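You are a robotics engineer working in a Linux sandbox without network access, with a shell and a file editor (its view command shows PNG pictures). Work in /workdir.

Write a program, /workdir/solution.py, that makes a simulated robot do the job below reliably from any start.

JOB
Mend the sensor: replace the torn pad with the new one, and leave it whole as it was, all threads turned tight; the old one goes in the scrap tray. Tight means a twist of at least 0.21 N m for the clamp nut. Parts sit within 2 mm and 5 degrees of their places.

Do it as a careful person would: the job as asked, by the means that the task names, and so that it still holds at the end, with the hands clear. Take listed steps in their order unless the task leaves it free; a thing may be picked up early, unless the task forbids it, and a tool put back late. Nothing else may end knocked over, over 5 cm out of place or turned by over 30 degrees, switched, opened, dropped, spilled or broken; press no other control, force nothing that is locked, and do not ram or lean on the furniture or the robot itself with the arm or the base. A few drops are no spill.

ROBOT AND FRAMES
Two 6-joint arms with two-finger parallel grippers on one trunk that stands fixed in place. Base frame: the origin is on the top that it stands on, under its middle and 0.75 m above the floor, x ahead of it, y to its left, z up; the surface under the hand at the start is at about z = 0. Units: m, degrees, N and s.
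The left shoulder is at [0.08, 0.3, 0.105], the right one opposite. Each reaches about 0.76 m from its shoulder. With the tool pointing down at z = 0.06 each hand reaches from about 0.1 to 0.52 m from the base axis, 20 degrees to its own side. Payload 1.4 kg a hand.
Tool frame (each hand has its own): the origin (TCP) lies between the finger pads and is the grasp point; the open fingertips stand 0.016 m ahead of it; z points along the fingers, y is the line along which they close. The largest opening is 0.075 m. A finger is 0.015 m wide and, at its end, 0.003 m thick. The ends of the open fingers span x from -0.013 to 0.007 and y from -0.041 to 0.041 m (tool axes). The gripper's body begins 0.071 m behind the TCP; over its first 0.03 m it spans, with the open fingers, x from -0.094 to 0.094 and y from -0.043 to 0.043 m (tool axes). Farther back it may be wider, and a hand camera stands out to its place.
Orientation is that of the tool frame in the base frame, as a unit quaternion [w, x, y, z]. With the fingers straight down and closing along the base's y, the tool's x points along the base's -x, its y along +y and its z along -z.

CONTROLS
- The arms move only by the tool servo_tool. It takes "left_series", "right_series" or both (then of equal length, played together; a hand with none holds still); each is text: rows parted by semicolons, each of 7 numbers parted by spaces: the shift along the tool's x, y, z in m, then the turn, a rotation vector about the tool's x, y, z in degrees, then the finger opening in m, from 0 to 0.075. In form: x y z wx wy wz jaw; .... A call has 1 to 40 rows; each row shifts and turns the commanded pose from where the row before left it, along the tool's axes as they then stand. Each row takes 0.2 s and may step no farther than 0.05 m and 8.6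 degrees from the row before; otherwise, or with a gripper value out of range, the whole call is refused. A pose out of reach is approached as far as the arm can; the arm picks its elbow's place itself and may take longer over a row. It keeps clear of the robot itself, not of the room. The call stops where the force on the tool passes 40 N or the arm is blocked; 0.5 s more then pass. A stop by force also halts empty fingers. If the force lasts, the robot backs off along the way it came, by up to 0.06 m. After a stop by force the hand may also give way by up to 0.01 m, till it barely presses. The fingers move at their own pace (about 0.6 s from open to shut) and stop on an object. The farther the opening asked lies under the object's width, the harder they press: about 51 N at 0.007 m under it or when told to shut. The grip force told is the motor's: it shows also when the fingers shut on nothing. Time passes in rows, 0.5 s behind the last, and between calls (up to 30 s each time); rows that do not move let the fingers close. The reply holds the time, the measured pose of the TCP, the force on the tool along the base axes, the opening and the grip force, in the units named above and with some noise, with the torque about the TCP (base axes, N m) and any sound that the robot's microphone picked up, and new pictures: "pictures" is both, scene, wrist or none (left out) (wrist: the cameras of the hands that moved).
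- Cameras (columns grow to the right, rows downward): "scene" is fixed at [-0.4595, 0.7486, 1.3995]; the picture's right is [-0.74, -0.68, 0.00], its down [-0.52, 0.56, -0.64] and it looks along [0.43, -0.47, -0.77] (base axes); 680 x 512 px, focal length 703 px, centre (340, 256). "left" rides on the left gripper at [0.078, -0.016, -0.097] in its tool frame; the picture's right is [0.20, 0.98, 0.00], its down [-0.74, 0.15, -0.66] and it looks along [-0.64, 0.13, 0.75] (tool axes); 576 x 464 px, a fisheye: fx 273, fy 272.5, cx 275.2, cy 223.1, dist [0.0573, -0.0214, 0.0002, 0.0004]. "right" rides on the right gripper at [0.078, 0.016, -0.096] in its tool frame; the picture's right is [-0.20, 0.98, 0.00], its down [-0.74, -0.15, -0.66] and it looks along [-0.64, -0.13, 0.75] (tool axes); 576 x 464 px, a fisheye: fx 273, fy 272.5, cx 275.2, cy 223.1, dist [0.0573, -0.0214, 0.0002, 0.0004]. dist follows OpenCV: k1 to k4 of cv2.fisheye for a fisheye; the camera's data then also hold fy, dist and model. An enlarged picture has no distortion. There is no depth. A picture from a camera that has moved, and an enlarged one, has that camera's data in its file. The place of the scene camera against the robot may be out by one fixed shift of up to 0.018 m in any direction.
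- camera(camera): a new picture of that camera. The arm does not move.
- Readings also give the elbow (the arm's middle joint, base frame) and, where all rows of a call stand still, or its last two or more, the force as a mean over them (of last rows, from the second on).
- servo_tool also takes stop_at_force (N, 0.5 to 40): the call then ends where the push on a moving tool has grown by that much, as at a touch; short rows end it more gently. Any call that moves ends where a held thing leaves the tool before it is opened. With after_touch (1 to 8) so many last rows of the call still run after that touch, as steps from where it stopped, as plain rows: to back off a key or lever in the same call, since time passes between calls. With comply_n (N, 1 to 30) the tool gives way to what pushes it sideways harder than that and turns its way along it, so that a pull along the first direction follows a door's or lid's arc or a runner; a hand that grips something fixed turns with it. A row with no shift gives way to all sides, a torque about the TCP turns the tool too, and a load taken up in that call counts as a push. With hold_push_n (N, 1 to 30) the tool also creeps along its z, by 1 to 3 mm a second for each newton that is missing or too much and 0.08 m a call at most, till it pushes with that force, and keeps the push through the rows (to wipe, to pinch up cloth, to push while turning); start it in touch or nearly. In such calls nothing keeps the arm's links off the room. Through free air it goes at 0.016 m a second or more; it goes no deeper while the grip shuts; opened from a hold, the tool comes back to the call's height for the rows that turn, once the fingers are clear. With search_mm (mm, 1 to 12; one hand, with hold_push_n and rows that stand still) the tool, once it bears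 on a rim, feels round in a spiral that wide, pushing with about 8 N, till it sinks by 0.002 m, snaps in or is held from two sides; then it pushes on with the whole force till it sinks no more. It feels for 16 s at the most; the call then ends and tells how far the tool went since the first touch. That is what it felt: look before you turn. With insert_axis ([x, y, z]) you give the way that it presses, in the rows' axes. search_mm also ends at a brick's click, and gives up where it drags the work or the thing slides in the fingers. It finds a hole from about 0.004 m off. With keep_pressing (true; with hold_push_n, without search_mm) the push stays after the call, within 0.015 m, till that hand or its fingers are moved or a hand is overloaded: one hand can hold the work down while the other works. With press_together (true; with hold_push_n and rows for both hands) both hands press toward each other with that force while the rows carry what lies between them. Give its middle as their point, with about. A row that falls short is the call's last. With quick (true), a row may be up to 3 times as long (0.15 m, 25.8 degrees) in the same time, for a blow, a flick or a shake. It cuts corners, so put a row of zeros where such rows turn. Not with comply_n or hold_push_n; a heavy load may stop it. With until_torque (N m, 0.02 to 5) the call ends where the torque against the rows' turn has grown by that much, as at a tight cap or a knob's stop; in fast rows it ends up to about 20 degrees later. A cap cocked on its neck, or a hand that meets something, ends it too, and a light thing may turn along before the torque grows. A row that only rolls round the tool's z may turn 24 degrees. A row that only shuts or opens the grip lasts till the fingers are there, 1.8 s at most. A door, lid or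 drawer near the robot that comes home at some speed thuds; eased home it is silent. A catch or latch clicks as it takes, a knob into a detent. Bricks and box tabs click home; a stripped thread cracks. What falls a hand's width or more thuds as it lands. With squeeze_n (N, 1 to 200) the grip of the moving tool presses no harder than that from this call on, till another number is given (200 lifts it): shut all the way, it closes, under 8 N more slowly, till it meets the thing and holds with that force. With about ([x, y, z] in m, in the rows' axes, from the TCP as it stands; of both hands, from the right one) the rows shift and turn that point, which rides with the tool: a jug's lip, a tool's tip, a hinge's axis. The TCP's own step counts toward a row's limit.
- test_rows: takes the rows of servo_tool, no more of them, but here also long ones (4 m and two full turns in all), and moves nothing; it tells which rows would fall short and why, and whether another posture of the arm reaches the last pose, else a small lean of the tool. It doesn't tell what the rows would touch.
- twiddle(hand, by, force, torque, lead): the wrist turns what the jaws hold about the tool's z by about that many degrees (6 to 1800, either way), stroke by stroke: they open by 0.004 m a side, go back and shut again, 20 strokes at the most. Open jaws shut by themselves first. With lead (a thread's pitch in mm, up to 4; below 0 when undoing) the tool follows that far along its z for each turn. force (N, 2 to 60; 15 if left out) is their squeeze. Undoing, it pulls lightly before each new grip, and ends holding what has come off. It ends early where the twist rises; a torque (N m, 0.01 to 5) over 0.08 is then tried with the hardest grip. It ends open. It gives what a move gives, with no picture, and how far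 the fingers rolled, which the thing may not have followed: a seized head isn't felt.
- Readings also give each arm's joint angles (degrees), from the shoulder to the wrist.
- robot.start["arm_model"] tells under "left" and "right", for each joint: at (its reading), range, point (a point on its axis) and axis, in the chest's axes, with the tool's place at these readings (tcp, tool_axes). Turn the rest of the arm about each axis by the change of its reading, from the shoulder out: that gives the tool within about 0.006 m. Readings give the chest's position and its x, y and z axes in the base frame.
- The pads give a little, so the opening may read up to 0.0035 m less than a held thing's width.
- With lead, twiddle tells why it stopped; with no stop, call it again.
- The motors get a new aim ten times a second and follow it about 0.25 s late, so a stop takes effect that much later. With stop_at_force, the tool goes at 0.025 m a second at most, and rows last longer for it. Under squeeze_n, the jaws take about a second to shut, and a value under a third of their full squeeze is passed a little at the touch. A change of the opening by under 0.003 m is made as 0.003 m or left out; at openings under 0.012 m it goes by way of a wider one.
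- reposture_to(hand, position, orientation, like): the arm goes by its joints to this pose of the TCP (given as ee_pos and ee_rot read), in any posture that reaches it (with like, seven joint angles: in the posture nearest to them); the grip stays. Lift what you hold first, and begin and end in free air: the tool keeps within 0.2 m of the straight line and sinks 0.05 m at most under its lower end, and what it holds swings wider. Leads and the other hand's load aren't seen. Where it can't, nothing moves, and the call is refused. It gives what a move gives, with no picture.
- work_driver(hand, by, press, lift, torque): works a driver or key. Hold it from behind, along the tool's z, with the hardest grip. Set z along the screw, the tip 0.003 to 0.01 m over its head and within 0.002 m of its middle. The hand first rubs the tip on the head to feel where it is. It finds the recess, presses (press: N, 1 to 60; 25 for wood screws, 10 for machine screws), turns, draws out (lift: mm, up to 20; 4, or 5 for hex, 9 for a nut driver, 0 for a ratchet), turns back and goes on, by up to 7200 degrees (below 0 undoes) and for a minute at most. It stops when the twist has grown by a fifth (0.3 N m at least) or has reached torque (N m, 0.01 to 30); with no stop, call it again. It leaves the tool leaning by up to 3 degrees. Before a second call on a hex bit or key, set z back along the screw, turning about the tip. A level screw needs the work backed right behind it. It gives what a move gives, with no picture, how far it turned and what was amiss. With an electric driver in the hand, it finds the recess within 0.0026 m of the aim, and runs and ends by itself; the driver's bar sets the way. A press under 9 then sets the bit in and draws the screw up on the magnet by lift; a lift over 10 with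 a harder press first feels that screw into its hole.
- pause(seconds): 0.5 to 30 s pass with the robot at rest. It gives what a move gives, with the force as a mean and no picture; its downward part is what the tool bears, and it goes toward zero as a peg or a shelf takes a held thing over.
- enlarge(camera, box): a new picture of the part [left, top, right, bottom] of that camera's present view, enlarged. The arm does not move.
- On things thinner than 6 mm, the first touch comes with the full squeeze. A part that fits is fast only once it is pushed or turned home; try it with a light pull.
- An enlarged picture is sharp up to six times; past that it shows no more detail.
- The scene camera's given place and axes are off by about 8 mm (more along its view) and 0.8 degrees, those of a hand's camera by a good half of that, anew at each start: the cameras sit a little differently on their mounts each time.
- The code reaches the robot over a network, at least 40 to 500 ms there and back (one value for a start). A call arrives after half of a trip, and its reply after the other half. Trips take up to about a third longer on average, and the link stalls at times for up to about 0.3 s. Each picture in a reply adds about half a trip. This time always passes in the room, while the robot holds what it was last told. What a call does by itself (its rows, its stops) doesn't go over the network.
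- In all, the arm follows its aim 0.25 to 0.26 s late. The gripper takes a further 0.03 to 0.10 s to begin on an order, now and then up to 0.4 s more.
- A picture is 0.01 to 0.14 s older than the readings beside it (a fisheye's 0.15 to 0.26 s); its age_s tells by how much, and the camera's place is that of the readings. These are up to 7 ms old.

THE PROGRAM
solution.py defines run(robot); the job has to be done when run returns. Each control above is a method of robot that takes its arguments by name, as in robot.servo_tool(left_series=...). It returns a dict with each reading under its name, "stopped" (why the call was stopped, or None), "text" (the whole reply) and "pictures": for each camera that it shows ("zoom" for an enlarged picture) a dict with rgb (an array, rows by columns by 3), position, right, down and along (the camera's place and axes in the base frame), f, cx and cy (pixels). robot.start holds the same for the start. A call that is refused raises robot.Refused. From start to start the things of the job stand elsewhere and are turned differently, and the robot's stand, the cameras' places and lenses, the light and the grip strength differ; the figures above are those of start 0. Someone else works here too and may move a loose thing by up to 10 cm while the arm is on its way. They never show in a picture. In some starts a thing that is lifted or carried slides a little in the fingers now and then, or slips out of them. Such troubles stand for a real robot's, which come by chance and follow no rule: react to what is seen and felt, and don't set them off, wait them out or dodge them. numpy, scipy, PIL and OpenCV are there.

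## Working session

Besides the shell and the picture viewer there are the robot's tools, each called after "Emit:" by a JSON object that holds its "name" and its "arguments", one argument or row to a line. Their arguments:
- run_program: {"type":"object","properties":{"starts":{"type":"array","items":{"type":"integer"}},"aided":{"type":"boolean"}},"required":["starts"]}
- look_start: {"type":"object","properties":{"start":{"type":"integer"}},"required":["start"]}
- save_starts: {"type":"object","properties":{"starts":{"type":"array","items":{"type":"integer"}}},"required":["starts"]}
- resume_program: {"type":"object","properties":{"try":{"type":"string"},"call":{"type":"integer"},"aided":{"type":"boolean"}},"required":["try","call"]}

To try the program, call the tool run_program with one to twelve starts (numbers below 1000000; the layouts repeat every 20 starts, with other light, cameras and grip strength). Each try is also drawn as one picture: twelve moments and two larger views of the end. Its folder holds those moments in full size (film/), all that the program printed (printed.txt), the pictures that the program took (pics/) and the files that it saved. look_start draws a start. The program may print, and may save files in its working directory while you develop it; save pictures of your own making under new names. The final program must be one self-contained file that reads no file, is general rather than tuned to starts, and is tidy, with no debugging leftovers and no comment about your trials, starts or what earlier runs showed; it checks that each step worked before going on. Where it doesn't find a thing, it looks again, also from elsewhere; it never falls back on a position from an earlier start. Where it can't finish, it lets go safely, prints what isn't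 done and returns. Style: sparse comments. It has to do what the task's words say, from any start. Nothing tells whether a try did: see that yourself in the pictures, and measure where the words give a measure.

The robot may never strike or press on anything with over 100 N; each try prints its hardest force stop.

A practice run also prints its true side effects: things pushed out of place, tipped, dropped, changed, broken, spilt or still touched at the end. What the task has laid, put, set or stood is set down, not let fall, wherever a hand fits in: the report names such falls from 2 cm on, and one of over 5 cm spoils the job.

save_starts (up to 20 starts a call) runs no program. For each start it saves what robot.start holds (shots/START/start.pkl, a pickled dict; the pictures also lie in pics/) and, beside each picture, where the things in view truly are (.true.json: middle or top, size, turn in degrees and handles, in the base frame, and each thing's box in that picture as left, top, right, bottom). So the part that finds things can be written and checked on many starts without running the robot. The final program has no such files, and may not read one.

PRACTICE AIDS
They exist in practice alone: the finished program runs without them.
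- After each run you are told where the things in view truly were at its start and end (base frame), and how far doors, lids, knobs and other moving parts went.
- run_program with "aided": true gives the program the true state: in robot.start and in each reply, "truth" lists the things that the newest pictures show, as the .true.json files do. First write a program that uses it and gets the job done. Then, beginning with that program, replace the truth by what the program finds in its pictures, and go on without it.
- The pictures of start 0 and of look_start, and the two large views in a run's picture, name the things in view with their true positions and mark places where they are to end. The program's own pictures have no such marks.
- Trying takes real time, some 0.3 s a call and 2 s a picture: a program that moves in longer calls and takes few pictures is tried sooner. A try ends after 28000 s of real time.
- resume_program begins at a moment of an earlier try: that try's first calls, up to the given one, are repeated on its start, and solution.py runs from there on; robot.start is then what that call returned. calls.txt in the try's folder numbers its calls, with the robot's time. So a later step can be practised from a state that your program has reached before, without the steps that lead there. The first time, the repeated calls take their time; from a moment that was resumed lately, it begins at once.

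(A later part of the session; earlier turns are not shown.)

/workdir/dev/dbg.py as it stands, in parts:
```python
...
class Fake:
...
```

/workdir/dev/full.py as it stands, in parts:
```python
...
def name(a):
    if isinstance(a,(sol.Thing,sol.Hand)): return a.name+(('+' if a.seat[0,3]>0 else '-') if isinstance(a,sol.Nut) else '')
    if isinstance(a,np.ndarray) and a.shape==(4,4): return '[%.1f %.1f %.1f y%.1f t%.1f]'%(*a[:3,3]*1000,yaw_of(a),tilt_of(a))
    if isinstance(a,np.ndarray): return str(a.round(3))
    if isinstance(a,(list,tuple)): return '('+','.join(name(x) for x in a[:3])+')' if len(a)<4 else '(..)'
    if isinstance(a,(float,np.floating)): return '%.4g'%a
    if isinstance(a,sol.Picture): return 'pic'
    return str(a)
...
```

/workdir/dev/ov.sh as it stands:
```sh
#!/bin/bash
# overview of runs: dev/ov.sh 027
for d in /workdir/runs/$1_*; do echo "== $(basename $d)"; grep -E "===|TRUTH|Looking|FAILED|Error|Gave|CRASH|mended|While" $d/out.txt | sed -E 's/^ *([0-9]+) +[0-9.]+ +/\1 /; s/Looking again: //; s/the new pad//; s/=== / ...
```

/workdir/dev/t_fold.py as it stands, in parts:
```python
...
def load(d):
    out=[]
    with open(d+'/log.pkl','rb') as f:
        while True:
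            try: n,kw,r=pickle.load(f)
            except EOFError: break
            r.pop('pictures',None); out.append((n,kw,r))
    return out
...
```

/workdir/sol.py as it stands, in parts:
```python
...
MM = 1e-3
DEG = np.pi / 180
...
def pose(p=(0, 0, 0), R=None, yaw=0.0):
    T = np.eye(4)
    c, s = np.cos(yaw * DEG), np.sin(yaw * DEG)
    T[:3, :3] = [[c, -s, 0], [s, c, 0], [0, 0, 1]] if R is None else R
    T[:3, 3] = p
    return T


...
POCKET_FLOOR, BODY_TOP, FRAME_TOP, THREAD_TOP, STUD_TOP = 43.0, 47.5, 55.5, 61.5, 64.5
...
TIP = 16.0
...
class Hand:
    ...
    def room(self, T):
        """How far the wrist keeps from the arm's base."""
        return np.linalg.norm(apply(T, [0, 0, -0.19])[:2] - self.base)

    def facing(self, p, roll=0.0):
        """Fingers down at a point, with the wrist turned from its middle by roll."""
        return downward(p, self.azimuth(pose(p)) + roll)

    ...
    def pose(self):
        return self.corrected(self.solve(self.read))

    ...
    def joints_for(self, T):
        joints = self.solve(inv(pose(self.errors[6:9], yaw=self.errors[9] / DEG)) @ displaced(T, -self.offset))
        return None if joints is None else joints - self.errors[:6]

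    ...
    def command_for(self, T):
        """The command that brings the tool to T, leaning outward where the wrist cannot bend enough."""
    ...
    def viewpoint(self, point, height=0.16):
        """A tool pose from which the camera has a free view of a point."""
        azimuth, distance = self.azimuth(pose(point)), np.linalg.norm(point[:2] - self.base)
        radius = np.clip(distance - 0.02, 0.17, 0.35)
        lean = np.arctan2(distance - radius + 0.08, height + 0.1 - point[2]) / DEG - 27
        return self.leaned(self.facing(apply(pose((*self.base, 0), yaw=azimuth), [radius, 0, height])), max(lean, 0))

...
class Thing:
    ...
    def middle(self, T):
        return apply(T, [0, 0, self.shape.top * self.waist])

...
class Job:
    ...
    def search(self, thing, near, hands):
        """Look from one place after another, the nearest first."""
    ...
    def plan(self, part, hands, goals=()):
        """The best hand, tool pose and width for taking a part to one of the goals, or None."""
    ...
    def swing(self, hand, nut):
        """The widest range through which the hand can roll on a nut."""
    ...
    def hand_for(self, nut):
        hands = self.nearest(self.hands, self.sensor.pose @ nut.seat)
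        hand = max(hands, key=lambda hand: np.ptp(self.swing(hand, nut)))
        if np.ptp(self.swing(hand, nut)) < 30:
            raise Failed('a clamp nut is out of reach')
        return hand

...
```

Emit:
{"name": "run_program", "arguments": {
  "starts": [144,145,146,147,148,149,150,151],
  "aided": true
}}

```text
start 144: the program ran to its end; ended at 1311 s after 691 calls; force stops 0; side effects: none; picture: runs/032_start144/film.png
truly, at the start (base frame, m): touch sensor middle [0.214, 0.164, 0.032], turned -100.0 degrees; pad middle [0.311, 0.461, 0.009], turned -9.0 degrees; clamp frame middle [0.214, 0.164, 0.052], turned -100.0 degrees; clamp nut middle [0.222, 0.21, 0.063], turned -100.0 degrees; clamp nut middle [0.206, 0.119, 0.063], turned -100.0 degrees; torn pad middle [0.214, 0.164, 0.052], turned -100.0 degrees; scrap top [0.322, -0.265, 0.004], turned -83.0 degrees; kitting board middle [0.385, 0.35, 0.004], turned -107.0 degrees; scrap tray middle [0.322, -0.265, 0.013], turned -83.0 degrees; small white box middle [0.531, 0.451, 0.034], turned -90.0 degrees; violet test lamp middle [0.486, -0.486, 0.042], turned 142.0 degrees; test lamp switch middle [0.467, -0.511, 0.03], turned to 7.0 degrees (shut -7.0, open 7.0); leaflet middle [0.539, -0.023, 0.133], turned -95.0 degrees; tracker power switch middle [0.495, -0.65, 0.051], turned to -7.0 degrees (shut -7.0, open 7.0); grey lead middle [0.126, -0.594, 0.011]; log key middle [0.495, -0.7, 0.048], slid to -0.0 (shut 0.0, open 0.005)
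truly, at the end (base frame, m): touch sensor middle [0.214, 0.165, 0.032], turned -100.0 degrees; pad middle [0.213, 0.165, 0.052], turned -100.0 degrees; clamp frame middle [0.213, 0.166, 0.051], turned -100.0 degrees; clamp nut middle [0.222, 0.21, 0.063], turned 160.0 degrees; clamp nut middle [0.206, 0.119, 0.063], turned 140.0 degrees; torn pad middle [0.324, -0.268, 0.013], turned -179.0 degrees; scrap top [0.323, -0.265, 0.004], turned -83.0 degrees; grey lead middle [0.126, -0.594, 0.011]; scrap tray middle [0.323, -0.265, 0.013], turned -83.0 degrees; kitting board middle [0.385, 0.35, 0.004], turned -107.0 degrees; grey plug middle [0.028, -0.57, 0.015], turned -90.0 degrees; test lamp switch middle [0.467, -0.511, 0.03], turned to 7.0 degrees (shut -7.0, open 7.0); violet test lamp middle [0.486, -0.486, 0.042], turned 142.0 degrees; grey plug middle [0.028, -0.618, 0.015], turned -90.0 degrees; yellow lead middle [0.125, -0.688, 0.011]; yellow plug middle [0.028, -0.664, 0.015], turned -90.0 degrees
truly, parts that move: test lamp switch turns from -7 (shut) to 7 (open) degrees: 7 at the start, 7 to 7 on the way, 7 at the end; tracker power switch turns from -7 (shut) to 7 (open) degrees: -7 at the start, -7 to -7 on the way, -7 at the end; log key slides from 0 (shut) to 5 (open) mm: -0 at the start, -0 to -0 on the way, -0 at the end; table scale tare button slides from 0 (shut) to 2 (open) mm: -0 at the start, -0 to -0 on the way, -0 at the end

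start 145: the program ran to its end; ended at 1085 s after 683 calls; force stops 0; side effects: none; picture: runs/032_start145/film.png
truly, at the start (base frame, m): touch sensor middle [0.277, 0.047, 0.032], turned -54.0 degrees; pad middle [0.241, 0.278, 0.017], turned 43.0 degrees; clamp frame middle [0.277, 0.047, 0.052], turned -54.0 degrees; clamp nut middle [0.25, 0.085, 0.063], turned -54.0 degrees; clamp nut middle [0.303, 0.01, 0.063], turned -54.0 degrees; torn pad middle [0.277, 0.047, 0.052], turned -54.0 degrees; scrap top [0.296, -0.301, 0.004], turned -106.0 degrees; scrap tray middle [0.296, -0.301, 0.013], turned -106.0 degrees; small white box middle [0.481, 0.401, 0.034], turned -90.0 degrees; kitting board middle [0.267, 0.303, 0.004], turned -104.0 degrees; violet test lamp middle [0.436, -0.536, 0.042], turned 142.0 degrees; test lamp switch middle [0.417, -0.561, 0.03], turned to 7.0 degrees (shut -7.0, open 7.0); leaflet middle [0.509, -0.011, 0.133], turned -88.0 degrees; mailer box lid middle [0.74, -0.097, 0.075], turned to -0.0 degrees (shut 0.0, open 125.0); tracker power switch middle [0.445, -0.7, 0.051], turned to -7.0 degrees (shut -7.0, open 7.0); blue marker box middle [0.665, -0.62, 0.034], turned -102.0 degrees
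truly, at the end (base frame, m): touch sensor middle [0.277, 0.047, 0.032], turned -54.0 degrees; pad middle [0.278, 0.047, 0.052], turned -54.0 degrees; clamp frame middle [0.278, 0.047, 0.051], turned -55.0 degrees; clamp nut middle [0.25, 0.084, 0.063], turned 172.0 degrees; clamp nut middle [0.304, 0.01, 0.063], turned -61.0 degrees; torn pad middle [0.297, -0.3, 0.013], turned -122.0 degrees; scrap top [0.296, -0.301, 0.004], turned -106.0 degrees; kitting board middle [0.266, 0.303, 0.004], turned -104.0 degrees; scrap tray middle [0.296, -0.301, 0.013], turned -106.0 degrees; test lamp switch middle [0.417, -0.561, 0.03], turned to 7.0 degrees (shut -7.0, open 7.0); grey lead middle [0.076, -0.644, 0.011]; small white box middle [0.481, 0.401, 0.034], turned -90.0 degrees; table scale tare button middle [0.194, 0.67, 0.019], slid to -0.0 (shut 0.0, open 0.002); violet test lamp middle [0.436, -0.536, 0.042], turned 142.0 degrees; grey plug middle [-0.022, -0.62, 0.015], turned -90.0 degrees; table scale middle [0.28, 0.725, 0.009], turned -90.0 degrees
truly, parts that move: test lamp switch turns from -7 (shut) to 7 (open) degrees: 7 at the start, 7 to 7 on the way, 7 at the end; mailer box lid turns from 0 (shut) to 125 (open) degrees: -0 at the start, -0 to -0 on the way, -0 at the end; tracker power switch turns from -7 (shut) to 7 (open) degrees: -7 at the start, -7 to -7 on the way, -7 at the end; table scale tare button slides from 0 (shut) to 2 (open) mm: -0 at the start, -0 to -0 on the way, -0 at the end

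start 146: the program ran to its end; ended at 1128 s after 674 calls; force stops 0; side effects: none; picture: runs/032_start146/film.png
truly, at the start (base frame, m): touch sensor middle [0.319, -0.09, 0.032], turned -130.0 degrees; pad middle [0.415, 0.252, 0.017], turned -113.0 degrees; clamp frame middle [0.319, -0.09, 0.052], turned -130.0 degrees; clamp nut middle [0.349, -0.054, 0.063], turned -130.0 degrees; clamp nut middle [0.29, -0.125, 0.063], turned -130.0 degrees; torn pad middle [0.319, -0.09, 0.052], turned -130.0 degrees; scrap top [0.319, -0.322, 0.004], turned -66.0 degrees; scrap tray middle [0.319, -0.322, 0.013], turned -66.0 degrees; kitting board middle [0.384, 0.197, 0.004], turned -79.0 degrees; small white box middle [0.531, 0.351, 0.034], turned -90.0 degrees; leaflet middle [0.547, -0.122, 0.133], turned -85.0 degrees; violet test lamp middle [0.486, -0.586, 0.042], turned 142.0 degrees; test lamp switch middle [0.467, -0.611, 0.03], turned to 7.0 degrees (shut -7.0, open 7.0); table scale middle [0.33, 0.675, 0.009], turned -90.0 degrees; mailer box lid middle [0.79, -0.147, 0.075], turned to -0.0 degrees (shut 0.0, open 125.0)
truly, at the end (base frame, m): touch sensor middle [0.319, -0.09, 0.032], turned -130.0 degrees; pad middle [0.319, -0.09, 0.052], turned -130.0 degrees; clamp frame middle [0.319, -0.091, 0.051], turned -130.0 degrees; clamp nut middle [0.349, -0.054, 0.063], turned -170.0 degrees; clamp nut middle [0.29, -0.125, 0.063], turned -128.0 degrees; torn pad middle [0.318, -0.321, 0.013], turned 119.0 degrees; scrap top [0.319, -0.322, 0.004], turned -66.0 degrees; scrap tray middle [0.319, -0.322, 0.013], turned -66.0 degrees; table scale tare button middle [0.244, 0.62, 0.019], slid to -0.0 (shut 0.0, open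 0.002); grey lead middle [0.126, -0.694, 0.011]; table scale middle [0.33, 0.675, 0.009], turned -90.0 degrees; grey plug middle [0.028, -0.67, 0.015], turned -90.0 degrees; kitting board middle [0.384, 0.196, 0.004], turned -79.0 degrees; test lamp switch middle [0.467, -0.611, 0.03], turned to 7.0 degrees (shut -7.0, open 7.0); small white box middle [0.531, 0.351, 0.034], turned -90.0 degrees; violet test lamp middle [0.486, -0.586, 0.042], turned 142.0 degrees
truly, parts that move: test lamp switch turns from -7 (shut) to 7 (open) degrees: 7 at the start, 7 to 7 on the way, 7 at the end; mailer box lid turns from 0 (shut) to 125 (open) degrees: -0 at the start, -0 to -0 on the way, -0 at the end; table scale tare button slides from 0 (shut) to 2 (open) mm: -0 at the start, -0 to -0 on the way, -0 at the end

start 147: the program ran to its end; ended at 1142 s after 669 calls; force stops 0; side effects: none; picture: runs/032_start147/film.png
truly, at the start (base frame, m): touch sensor middle [0.311, 0.038, 0.032], turned -128.0 degrees; pad middle [0.301, 0.362, 0.014], turned 77.0 degrees; clamp frame middle [0.311, 0.038, 0.052], turned -128.0 degrees; clamp nut middle [0.339, 0.074, 0.063], turned -128.0 degrees; clamp nut middle [0.282, 0.002, 0.063], turned -128.0 degrees; torn pad middle [0.311, 0.038, 0.052], turned -128.0 degrees; scrap top [0.311, -0.312, 0.004], turned -99.0 degrees; small white box middle [0.481, 0.351, 0.034], turned -90.0 degrees; scrap tray middle [0.311, -0.312, 0.013], turned -99.0 degrees; kitting board middle [0.293, 0.27, 0.004], turned -108.0 degrees; leaflet middle [0.525, -0.05, 0.133], turned -90.0 degrees; violet test lamp middle [0.436, -0.586, 0.042], turned 142.0 degrees; test lamp switch middle [0.417, -0.611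, 0.03], turned to 7.0 degrees (shut -7.0, open 7.0); mailer box lid middle [0.74, -0.147, 0.075], turned to -0.0 degrees (shut 0.0, open 125.0); table scale middle [0.28, 0.675, 0.009], turned -90.0 degrees; large mailer box middle [0.772, -0.148, 0.041], turned -91.0 degrees
truly, at the end (base frame, m): touch sensor middle [0.311, 0.038, 0.032], turned -128.0 degrees; pad middle [0.312, 0.038, 0.052], turned -129.0 degrees; clamp frame middle [0.312, 0.038, 0.051], turned -128.0 degrees; clamp nut middle [0.34, 0.074, 0.063], turned 11.0 degrees; clamp nut middle [0.283, 0.002, 0.063], turned 14.0 degrees; torn pad middle [0.312, -0.312, 0.013], turned 180.0 degrees; scrap top [0.311, -0.312, 0.004], turned -99.0 degrees; scrap tray middle [0.311, -0.312, 0.013], turned -99.0 degrees; kitting board middle [0.293, 0.27, 0.004], turned -108.0 degrees; table scale middle [0.28, 0.675, 0.009], turned -90.0 degrees; test lamp switch middle [0.417, -0.611, 0.03], turned to 7.0 degrees (shut -7.0, open 7.0); violet test lamp middle [0.436, -0.586, 0.042], turned 142.0 degrees; small white box middle [0.481, 0.351, 0.034], turned -90.0 degrees; grey lead middle [0.076, -0.694, 0.011]; grey plug middle [-0.022, -0.67, 0.015], turned -90.0 degrees; grey plug middle [-0.022, -0.718, 0.015], turned -90.0 degrees
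truly, parts that move: test lamp switch turns from -7 (shut) to 7 (open) degrees: 7 at the start, 7 to 7 on the way, 7 at the end; mailer box lid turns from 0 (shut) to 125 (open) degrees: -0 at the start, -0 to -0 on the way, -0 at the end; table scale tare button slides from 0 (shut) to 2 (open) mm: -0 at the start, -0 to -0 on the way, -0 at the end; tracker power switch turns from -7 (shut) to 7 (open) degrees: -7 at the start, -7 to -7 on the way, -7 at the end

start 148: the program ran to its end; ended at 1242 s after 660 calls; force stops 0; side effects: none; picture: runs/032_start148/film.png
truly, at the start (base frame, m): touch sensor middle [0.304, -0.062, 0.032], turned -71.0 degrees; pad middle [0.4, 0.158, 0.016], turned -72.0 degrees; clamp frame middle [0.304, -0.062, 0.052], turned -71.0 degrees; clamp nut middle [0.289, -0.018, 0.063], turned -71.0 degrees; clamp nut middle [0.319, -0.105, 0.063], turned -71.0 degrees; torn pad middle [0.304, -0.062, 0.052], turned -71.0 degrees; scrap top [0.351, -0.289, 0.004], turned -92.0 degrees; scrap tray middle [0.351, -0.289, 0.013], turned -92.0 degrees; kitting board middle [0.331, 0.225, 0.004], turned -84.0 degrees; small white box middle [0.531, 0.351, 0.034], turned -90.0 degrees; leaflet middle [0.546, -0.112, 0.133], turned -95.0 degrees; violet test lamp middle [0.486, -0.586, 0.042], turned 142.0 degrees; test lamp switch middle [0.467, -0.611, 0.03], turned to 7.0 degrees (shut -7.0, open 7.0); table scale tare button middle [0.244, 0.62, 0.019], slid to -0.0 (shut 0.0, open 0.002); table scale middle [0.33, 0.675, 0.009], turned -90.0 degrees; mailer box lid middle [0.79, -0.147, 0.075], turned to -0.0 degrees (shut 0.0, open 125.0)
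truly, at the end (base frame, m): touch sensor middle [0.305, -0.062, 0.032], turned -71.0 degrees; pad middle [0.306, -0.062, 0.052], turned -71.0 degrees; clamp frame middle [0.305, -0.062, 0.051], turned -71.0 degrees; clamp nut middle [0.29, -0.018, 0.063], turned 122.0 degrees; clamp nut middle [0.32, -0.105, 0.063], turned -100.0 degrees; torn pad middle [0.35, -0.292, 0.013], turned -90.0 degrees; scrap top [0.351, -0.289, 0.004], turned -92.0 degrees; table scale tare button middle [0.244, 0.62, 0.019], slid to -0.0 (shut 0.0, open 0.002); scrap tray middle [0.351, -0.289, 0.013], turned -92.0 degrees; kitting board middle [0.331, 0.225, 0.004], turned -84.0 degrees; table scale middle [0.33, 0.675, 0.009], turned -90.0 degrees; grey lead middle [0.126, -0.694, 0.011]; test lamp switch middle [0.467, -0.611, 0.03], turned to 7.0 degrees (shut -7.0, open 7.0); violet test lamp middle [0.486, -0.586, 0.042], turned 142.0 degrees; grey plug middle [0.028, -0.67, 0.015], turned -90.0 degrees; small white box middle [0.531, 0.351, 0.034], turned -90.0 degrees
truly, parts that move: test lamp switch turns from -7 (shut) to 7 (open) degrees: 7 at the start, 7 to 7 on the way, 7 at the end; table scale tare button slides from 0 (shut) to 2 (open) mm: -0 at the start, -0 to -0 on the way, -0 at the end; mailer box lid turns from 0 (shut) to 125 (open) degrees: -0 at the start, -0 to -0 on the way, -0 at the end; tracker power switch turns from -7 (shut) to 7 (open) degrees: -7 at the start, -7 to -7 on the way, -7 at the end

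start 149: the program ran to its end; ended at 1285 s after 711 calls; force stops 0; side effects: none; picture: runs/032_start149/film.png
truly, at the start (base frame, m): touch sensor middle [0.215, -0.018, 0.032], turned -131.0 degrees; pad middle [0.273, 0.138, 0.009], turned 25.0 degrees; clamp frame middle [0.215, -0.018, 0.052], turned -131.0 degrees; clamp nut middle [0.245, 0.016, 0.063], turned -131.0 degrees; clamp nut middle [0.185, -0.053, 0.063], turned -131.0 degrees; torn pad middle [0.215, -0.018, 0.052], turned -131.0 degrees; scrap top [0.258, -0.347, 0.004], turned -95.0 degrees; small white box middle [0.481, 0.351, 0.034], turned -90.0 degrees; kitting board middle [0.295, 0.286, 0.004], turned -111.0 degrees; leaflet middle [0.504, -0.055, 0.133], turned -93.0 degrees; scrap tray middle [0.258, -0.347, 0.013], turned -95.0 degrees; mailer box lid middle [0.74, -0.147, 0.075], turned to -0.0 degrees (shut 0.0, open 125.0); violet test lamp middle [0.436, -0.586, 0.042], turned 142.0 degrees; large mailer box middle [0.772, -0.148, 0.041], turned -91.0 degrees; test lamp switch middle [0.417, -0.611, 0.03], turned to 7.0 degrees (shut -7.0, open 7.0); table scale middle [0.28, 0.675, 0.009], turned -90.0 degrees
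truly, at the end (base frame, m): touch sensor middle [0.215, -0.019, 0.032], turned -131.0 degrees; pad middle [0.215, -0.019, 0.052], turned -132.0 degrees; clamp frame middle [0.215, -0.019, 0.051], turned -132.0 degrees; clamp nut middle [0.245, 0.016, 0.063], turned 101.0 degrees; clamp nut middle [0.185, -0.053, 0.063], turned -41.0 degrees; torn pad middle [0.259, -0.349, 0.013], turned 151.0 degrees; scrap top [0.258, -0.347, 0.004], turned -95.0 degrees; scrap tray middle [0.258, -0.347, 0.013], turned -95.0 degrees; kitting board middle [0.295, 0.286, 0.004], turned -111.0 degrees; table scale tare button middle [0.194, 0.62, 0.019], slid to -0.0 (shut 0.0, open 0.002); table scale middle [0.28, 0.675, 0.009], turned -90.0 degrees; test lamp switch middle [0.417, -0.611, 0.03], turned to 7.0 degrees (shut -7.0, open 7.0); violet test lamp middle [0.436, -0.586, 0.042], turned 142.0 degrees; small white box middle [0.481, 0.351, 0.034], turned -90.0 degrees; grey lead middle [0.076, -0.694, 0.011]; grey plug middle [-0.022, -0.67, 0.015], turned -90.0 degrees
truly, parts that move: mailer box lid turns from 0 (shut) to 125 (open) degrees: -0 at the start, -0 to -0 on the way, -0 at the end; test lamp switch turns from -7 (shut) to 7 (open) degrees: 7 at the start, 7 to 7 on the way, 7 at the end; table scale tare button slides from 0 (shut) to 2 (open) mm: -0 at the start, -0 to -0 on the way, -0 at the end; tracker power switch turns from -7 (shut) to 7 (open) degrees: -7 at the start, -7 to -7 on the way, -7 at the end

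start 150: the program ran to its end; ended at 1234 s after 698 calls; force stops 0; side effects: none; picture: runs/032_start150/film.png
truly, at the start (base frame, m): touch sensor middle [0.279, 0.006, 0.032], turned -32.0 degrees; pad middle [0.278, 0.362, 0.017], turned -130.0 degrees; clamp frame middle [0.279, 0.006, 0.052], turned -32.0 degrees; clamp nut middle [0.24, 0.03, 0.063], turned -32.0 degrees; clamp nut middle [0.318, -0.018, 0.063], turned -32.0 degrees; torn pad middle [0.279, 0.006, 0.052], turned -32.0 degrees; scrap top [0.346, -0.21, 0.004], turned -106.0 degrees; kitting board middle [0.294, 0.311, 0.004], turned -124.0 degrees; scrap tray middle [0.346, -0.21, 0.013], turned -106.0 degrees; small white box middle [0.481, 0.451, 0.034], turned -90.0 degrees; leaflet middle [0.519, 0.127, 0.133], turned -91.0 degrees; violet test lamp middle [0.436, -0.486, 0.042], turned 142.0 degrees; test lamp switch middle [0.417, -0.511, 0.03], turned to 7.0 degrees (shut -7.0, open 7.0); tracker power switch middle [0.445, -0.65, 0.051], turned to -7.0 degrees (shut -7.0, open 7.0); blue marker box middle [0.665, -0.57, 0.034], turned -102.0 degrees; log key middle [0.445, -0.7, 0.048], slid to -0.0 (shut 0.0, open 0.005)
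truly, at the end (base frame, m): touch sensor middle [0.28, 0.006, 0.032], turned -32.0 degrees; pad middle [0.28, 0.006, 0.052], turned 148.0 degrees; clamp frame middle [0.281, 0.006, 0.051], turned -32.0 degrees; clamp nut middle [0.241, 0.03, 0.063], turned -130.0 degrees; clamp nut middle [0.319, -0.018, 0.063], turned -35.0 degrees; torn pad middle [0.347, -0.212, 0.013], turned -119.0 degrees; scrap top [0.346, -0.21, 0.004], turned -106.0 degrees; kitting board middle [0.294, 0.311, 0.004], turned -124.0 degrees; test lamp switch middle [0.417, -0.511, 0.03], turned to 7.0 degrees (shut -7.0, open 7.0); violet test lamp middle [0.436, -0.486, 0.042], turned 142.0 degrees; grey lead middle [0.076, -0.594, 0.011]; small white box middle [0.481, 0.451, 0.034], turned -90.0 degrees; scrap tray middle [0.346, -0.21, 0.013], turned -106.0 degrees; table scale tare button middle [0.194, 0.72, 0.019], slid to -0.0 (shut 0.0, open 0.002); tracker power switch middle [0.445, -0.65, 0.051], turned to -7.0 degrees (shut -7.0, open 7.0); grey plug middle [-0.022, -0.57, 0.015], turned -90.0 degrees
truly, parts that move: test lamp switch turns from -7 (shut) to 7 (open) degrees: 7 at the start, 7 to 7 on the way, 7 at the end; tracker power switch turns from -7 (shut) to 7 (open) degrees: -7 at the start, -7 to -7 on the way, -7 at the end; log key slides from 0 (shut) to 5 (open) mm: -0 at the start, -0 to -0 on the way, -0 at the end; table scale tare button slides from 0 (shut) to 2 (open) mm: -0 at the start, -0 to -0 on the way, -0 at the end; mailer box lid turns from 0 (shut) to 125 (open) degrees: -0 at the start, -0 to -0 on the way, -0 at the end

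start 151: the program ran to its end; ended at 1232 s after 726 calls; force stops 0; side effects: none; picture: runs/032_start151/film.png
truly, at the start (base frame, m): touch sensor middle [0.357, 0.054, 0.032], turned -82.0 degrees; pad middle [0.405, 0.238, 0.009], turned 77.0 degrees; clamp frame middle [0.357, 0.054, 0.052], turned -82.0 degrees; clamp nut middle [0.35, 0.1, 0.063], turned -82.0 degrees; clamp nut middle [0.363, 0.009, 0.063], turned -82.0 degrees; torn pad middle [0.357, 0.054, 0.052], turned -82.0 degrees; scrap top [0.323, -0.255, 0.004], turned -128.0 degrees; scrap tray middle [0.323, -0.255, 0.013], turned -128.0 degrees; kitting board middle [0.298, 0.381, 0.004], turned -73.0 degrees; small white box middle [0.531, 0.451, 0.034], turned -90.0 degrees; violet test lamp middle [0.486, -0.486, 0.042], turned 142.0 degrees; test lamp switch middle [0.467, -0.511, 0.03], turned to 7.0 degrees (shut -7.0, open 7.0); leaflet middle [0.563, 0.001, 0.133], turned -93.0 degrees; tracker power switch middle [0.495, -0.65, 0.051], turned to -7.0 degrees (shut -7.0, open 7.0); log key middle [0.495, -0.7, 0.048], slid to -0.0 (shut 0.0, open 0.005)
truly, at the end (base frame, m): touch sensor middle [0.357, 0.054, 0.032], turned -82.0 degrees; pad middle [0.357, 0.054, 0.052], turned 97.0 degrees; clamp frame middle [0.357, 0.053, 0.051], turned -83.0 degrees; clamp nut middle [0.351, 0.1, 0.063], turned 3.0 degrees; clamp nut middle [0.363, 0.009, 0.063], turned 60.0 degrees; torn pad middle [0.325, -0.255, 0.013], turned -180.0 degrees; scrap top [0.323, -0.255, 0.004], turned -128.0 degrees; kitting board middle [0.298, 0.381, 0.004], turned -73.0 degrees; grey lead middle [0.126, -0.594, 0.011]; scrap tray middle [0.323, -0.255, 0.013],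 turned -128.0 degrees; grey plug middle [0.028, -0.57, 0.015], turned -90.0 degrees; violet test lamp middle [0.486, -0.486, 0.042], turned 142.0 degrees; grey plug middle [0.028, -0.618, 0.015], turned -90.0 degrees; yellow lead middle [0.125, -0.688, 0.011]; small white box middle [0.531, 0.451, 0.034], turned -90.0 degrees; yellow plug middle [0.028, -0.664, 0.015], turned -90.0 degrees
truly, parts that move: test lamp switch turns from -7 (shut) to 7 (open) degrees: 7 at the start, 7 to 7 on the way, 7 at the end; tracker power switch turns from -7 (shut) to 7 (open) degrees: -7 at the start, -7 to -7 on the way, -7 at the end; log key slides from 0 (shut) to 5 (open) mm: -0 at the start, -0 to -0 on the way, -0 at the end; calibration key slides from 0 (shut) to 5 (open) mm: -0 at the start, -0 to -0 on the way, -0 at the end; table scale tare button slides from 0 (shut) to 2 (open) mm: -0 at the start, -0 to -0 on the way, -0 at the end; mailer box lid turns from 0 (shut) to 125 (open) degrees: -0 at the start, -0 to -0 on the way, -0 at the end
```

```bash
cd /workdir && dev/ov.sh 032; python - <<'E'
import sys,glob,re; sys.path[:0]=['/workdir/dev','/workdir']
import numpy as np, pickle
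for d in sorted(glob.glob('runs/032_*')):
    t=open(d+'/out.txt').read().split('\n'); out=[]
    for i,l in enumerate(t):
        if ' do_up ' in l:
            M=[]
            for m in t[i+1:]:
                if 'inspect' in m: break
                if ' stroke ' in m and 'w 2' in m: M.append(float(re.search(r'M \[(.*)\]',m).group(1).split()[2]))
            out.append('drag %.2f final %.2f'%(np.median(M[:8]),M[-1]))
    F=0
    with open(d+'/log.pkl','rb') as f:
        while True:
            try: n,kw,r=pickle.load(f)
            except EOFError: break
            for h in ('left','right'):
                if h+'_contact_force' in r: F=max(F,np.linalg.norm(r[h+'_contact_force']))
    print(d[-3:],out,'largest force %.0f N'%F)
E
```

```text
== 032_start144
The sensor is mended.;
== 032_start145
The sensor is mended.;
== 032_start146
The sensor is mended.;
== 032_start147
The sensor is mended.;
== 032_start148
The sensor is mended.;
== 032_start149
The sensor is mended.;
== 032_start150
 lost;The sensor is mended.;
== 032_start151
 lost;the clamp frame does not go in;The sensor is mended.;
144 ['drag 0.06 final 0.48', 'drag 0.08 final 0.52'] largest force 13 N
145 ['drag 0.08 final 0.51', 'drag 0.09 final 0.61'] largest force 13 N
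146 ['drag 0.08 final 0.50', 'drag 0.06 final 0.57'] largest force 16 N
147 ['drag 0.08 final 0.55', 'drag 0.09 final 0.51'] largest force 12 N
148 ['drag 0.08 final 0.50', 'drag 0.08 final 0.49'] largest force 12 N
149 ['drag 0.06 final 0.55', 'drag 0.06 final 0.53'] largest force 14 N
150 ['drag 0.06 final 0.49', 'drag 0.06 final 0.53'] largest force 15 N
151 ['drag 0.06 final 0.49', 'drag 0.06 final 0.53'] largest force 14 N
```

```bash
cd /workdir && cat > dev/t_wide.py <<'E'
"""Feasibility of the plans over placements wider than those seen."""
import sys,pickle; sys.path[:0]=['/workdir/dev','/workdir']
from dbg import *; from multiprocessing import Pool
start=pickle.load(open('/workdir/shots/0/start.pkl','rb'))
def work(a):
    x,y,yaw=a; j=Job(Fake(start)); j.sensor.pose=pose((x,y,0),yaw=yaw); bad=[]; sw=[]
    for nut in j.nuts:
        try: h=j.hand_for(nut); sw.append(int(np.ptp(j.swing(h,nut))))
        except Failed: bad.append('nut')
    for n in j.nuts: n.seated=False
    if j.plan(j.frame,j.hands) is None: bad.append('frame')
    j.frame.seated=False
    if j.plan(j.old,j.hands) is None: bad.append('pad')
    for h in j.hands:
        try:
            for roll in (0,-55,55):
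                T=h.viewpoint(j.sensor.middle(j.sensor.pose),0.135 if roll else .16)@pose(yaw=roll); h.command_for(T)
        except Retry: bad.append('view'+h.name[0])
    return a,bad,min(sw,default=0)
def pad(a):
    x,y,yaw=a; j=Job(Fake(start)); j.sensor.pose=pose((.28,0,0),yaw=-90); j.new.pose=pose((x,y,.008),yaw=yaw)
    return a,j.plan(j.new,j.hands) is not None
def tray(a):
    x,y=a; j=Job(Fake(start)); j.sensor.pose=pose((.28,.1,0),yaw=-90); j.tray.pose=pose((x,y,0),yaw=-90); j.old.seated=False; j.old.pose=pose((.25,-.08,0))
    return a,j.plan(j.old,j.hands,[j.tray.pose@pose((0,0,.004),yaw=w) for w in range(0,360,45)]) is not None
if __name__=='__main__':
    cv2.setNumThreads(0); P=Pool(2)
    X=(.13,.15,.2,.3,.36,.38,.40,.42); Y=(-.16,-.1,0,.1,.16,.22); W=(-15,-45,-90,-135,-165)
    R=P.map(work,list(product(X,Y,W)),5)
    for x in X: print('x %.2f'%x,' | '.join(' '.join(('%3d'%s if not b else '+'.join(sorted(set(b)))) for a,b,s in R if a[:2]==(x,y)) for y in Y))
    print('pad out of reach:',[a for a,ok in P.map(pad,list(product((.18,.22,.3,.42,.46,.5),(.12,.2,.3,.46,.55),(0,45,90)))) if not ok])
    print('tray out of reach:',[a for a,ok in P.map(tray,list(product((.2,.25,.35,.45,.5),(-.15,-.3,-.41,-.5)))) if not ok])
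E
timeout 570 python dev/t_wide.py
```

```text
x 0.13 110 nut nut nut nut |  80  70  90 120  90 | nut  50  90  50 nut |  90 120  90  70  80 | nut nut nut nut 110 | nut nut nut nut nut
x 0.15 130 130 nut nut nut |  90  90 190 140 210 |  50  70 190  70  50 | 210 140 190  90  90 | nut nut nut 130 130 | nut nut nut nut nut
x 0.20 220 220 220 220 220 | 210 200 220 220 220 | 180 190 220 190 180 | 220 220 220 200 210 | 220 220 220 220 220 | nut nut nut 220 nut
x 0.30 220 220 220 220 220 | 220 220 220 220 220 | 220 220 220 220 220 | 220 220 220 220 220 | 220 220 220 220 220 | 220 220 220 220 220
x 0.36 220 220 220 220 220 | 220 220 220 220 220 |  30  70 220  70  30 | 220 220 220 220 220 | 220 220 220 220 220 | 220 220 220 220 220
x 0.38 220 220 220 220 220 | 220 220 220  90  90 | nut  40 220  40 nut | 100  90 220 220 220 | 220 220 220 220 220 | 220 220 220 220 220
x 0.40 220 220 220 220 220 |  70 220 220  50  50 | nut nut  80 nut nut |  50  50 220 220  70 | 220 220 220 220 220 | 220 220 220 220 220
x 0.42  80 220 220  70  60 |  40  70  50 nut nut | nut nut  50 nut nut | nut nut  50  70  40 |  60  70 220 220  80 | 220 220 220 220 220
pad out of reach: []
tray out of reach: []
```

```bash
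cd /workdir && cat > dev/t_wide2.py <<'E'
import sys,pickle; sys.path[:0]=['/workdir/dev','/workdir']
from dbg import *
start=pickle.load(open('/workdir/shots/0/start.pkl','rb'))
j=Job(Fake(start)); print(np.degrees(j.hands[0].limits).round().tolist())
for p in ((.41,0),(.425,0),(.44,0),(.425,.02),(.13,.18),(.15,.2),(.13,.21),(.18,.24)):
  for h in j.hands:
    if p[0]>.3 and h.name=='right': continue
    out=[]
    for roll in range(-150,151,20):
        T=h.facing((*p,(THREAD_TOP+3+TIP)*MM),roll); q=h.joints_for(T)
        if q is None: out.append('   x   '); continue
        m=np.minimum(q-h.limits[:,0],h.limits[:,1]-q)/DEG
        out.append('%3.0f/%d/%2.0f'%(m.min(),m.argmin(),h.room(T)*100))
    print(p,h.name[0],' '.join(out))
E
python dev/t_wide2.py
```

```text
[[-148.0, 173.0], [-88.0, 118.0], [2.0, 175.0], [-88.0, 88.0], [2.0, 178.0], [-118.0, 118.0]]
(0.41, 0) l -29/5/46  -8/5/46   7/3/46   4/3/46  -2/3/46    x       x       x       x       x       x     -2/3/46   4/3/46   7/3/46  -8/5/46 -29/5/46
(0.425, 0) l -29/5/47  -8/5/47   5/3/47  -0/3/47    x       x       x       x       x       x       x       x     -0/3/47   5/3/47  -8/5/47 -29/5/47
(0.44, 0) l -29/5/48  -8/5/48   1/3/48  -7/3/48    x       x       x       x       x       x       x       x     -7/3/48   1/3/48  -8/5/48 -29/5/48
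(0.425, 0.02) l -29/5/46  -8/5/46   8/3/46   4/3/46  -1/3/46    x       x       x       x       x       x     -1/3/46   4/3/46   8/3/46  -8/5/46 -29/5/46
(0.13, 0.18) l -20/5/14   5/5/14  13/3/14  15/3/14  17/3/14  18/3/14  19/3/14  19/3/14  19/3/14  19/3/14  18/3/14  17/3/14  15/3/14  13/3/14   5/5/14 -20/5/14
(0.13, 0.18) r -29/5/49  -8/5/49   1/3/49  -8/3/49    x       x       x       x       x       x       x       x     -8/3/49   1/3/49  -8/5/49 -29/5/49
(0.15, 0.2) l -19/5/13   6/5/13  13/3/13  15/3/13  17/3/13  18/3/13  19/3/13  19/3/13  19/3/13  19/3/13  18/3/13  17/3/13  15/3/13  13/3/13   6/5/13 -19/5/13
(0.15, 0.2) r -29/5/51  -8/5/51    x       x       x       x       x       x       x       x       x       x       x       x     -8/5/51 -29/5/51
(0.13, 0.21) l -16/5/11   7/3/11  10/3/11  12/3/11  14/3/11  16/3/11  16/3/11  17/3/11  17/3/11  16/3/11  16/3/11  14/3/11  12/3/11  10/3/11   7/3/11 -16/5/11
(0.13, 0.21) r -29/5/51  -9/3/51    x       x       x       x       x       x       x       x       x       x       x       x     -9/3/51 -29/5/51
(0.18, 0.24) l -19/5/13   6/5/13  13/3/13  15/3/13  17/3/13  18/3/13  19/3/13  19/3/13  19/3/13  19/3/13  18/3/13  17/3/13  15/3/13  13/3/13   6/5/13 -19/5/13
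(0.18, 0.24) r    x       x       x       x       x       x       x       x       x       x       x       x       x       x       x       x   
```

```bash
cd /workdir; ls; cat dev/build.sh; wc -l src/*.py sol.py; ls runs | tail -12
```

```text
__pycache__
dev
pics
runs
shots
sol.py
solution.py
src
src_v1
src_v2
src_v3
src_v4
src_v5
src_v6
src_v9
start0
#!/bin/bash
cat /workdir/src/[0-9]*.py > /workdir/sol.py
   109 src/10_geometry.py
   245 src/20_vision.py
    76 src/30_models.py
   168 src/35_search.py
   293 src/40_hand.py
   346 src/50_things.py
   686 src/60_job.py
  1923 sol.py
  3846 total
031_start124
031_start128
031_start135
031_start137
032_start144
032_start145
032_start146
032_start147
032_start148
032_start149
032_start150
032_start151
```

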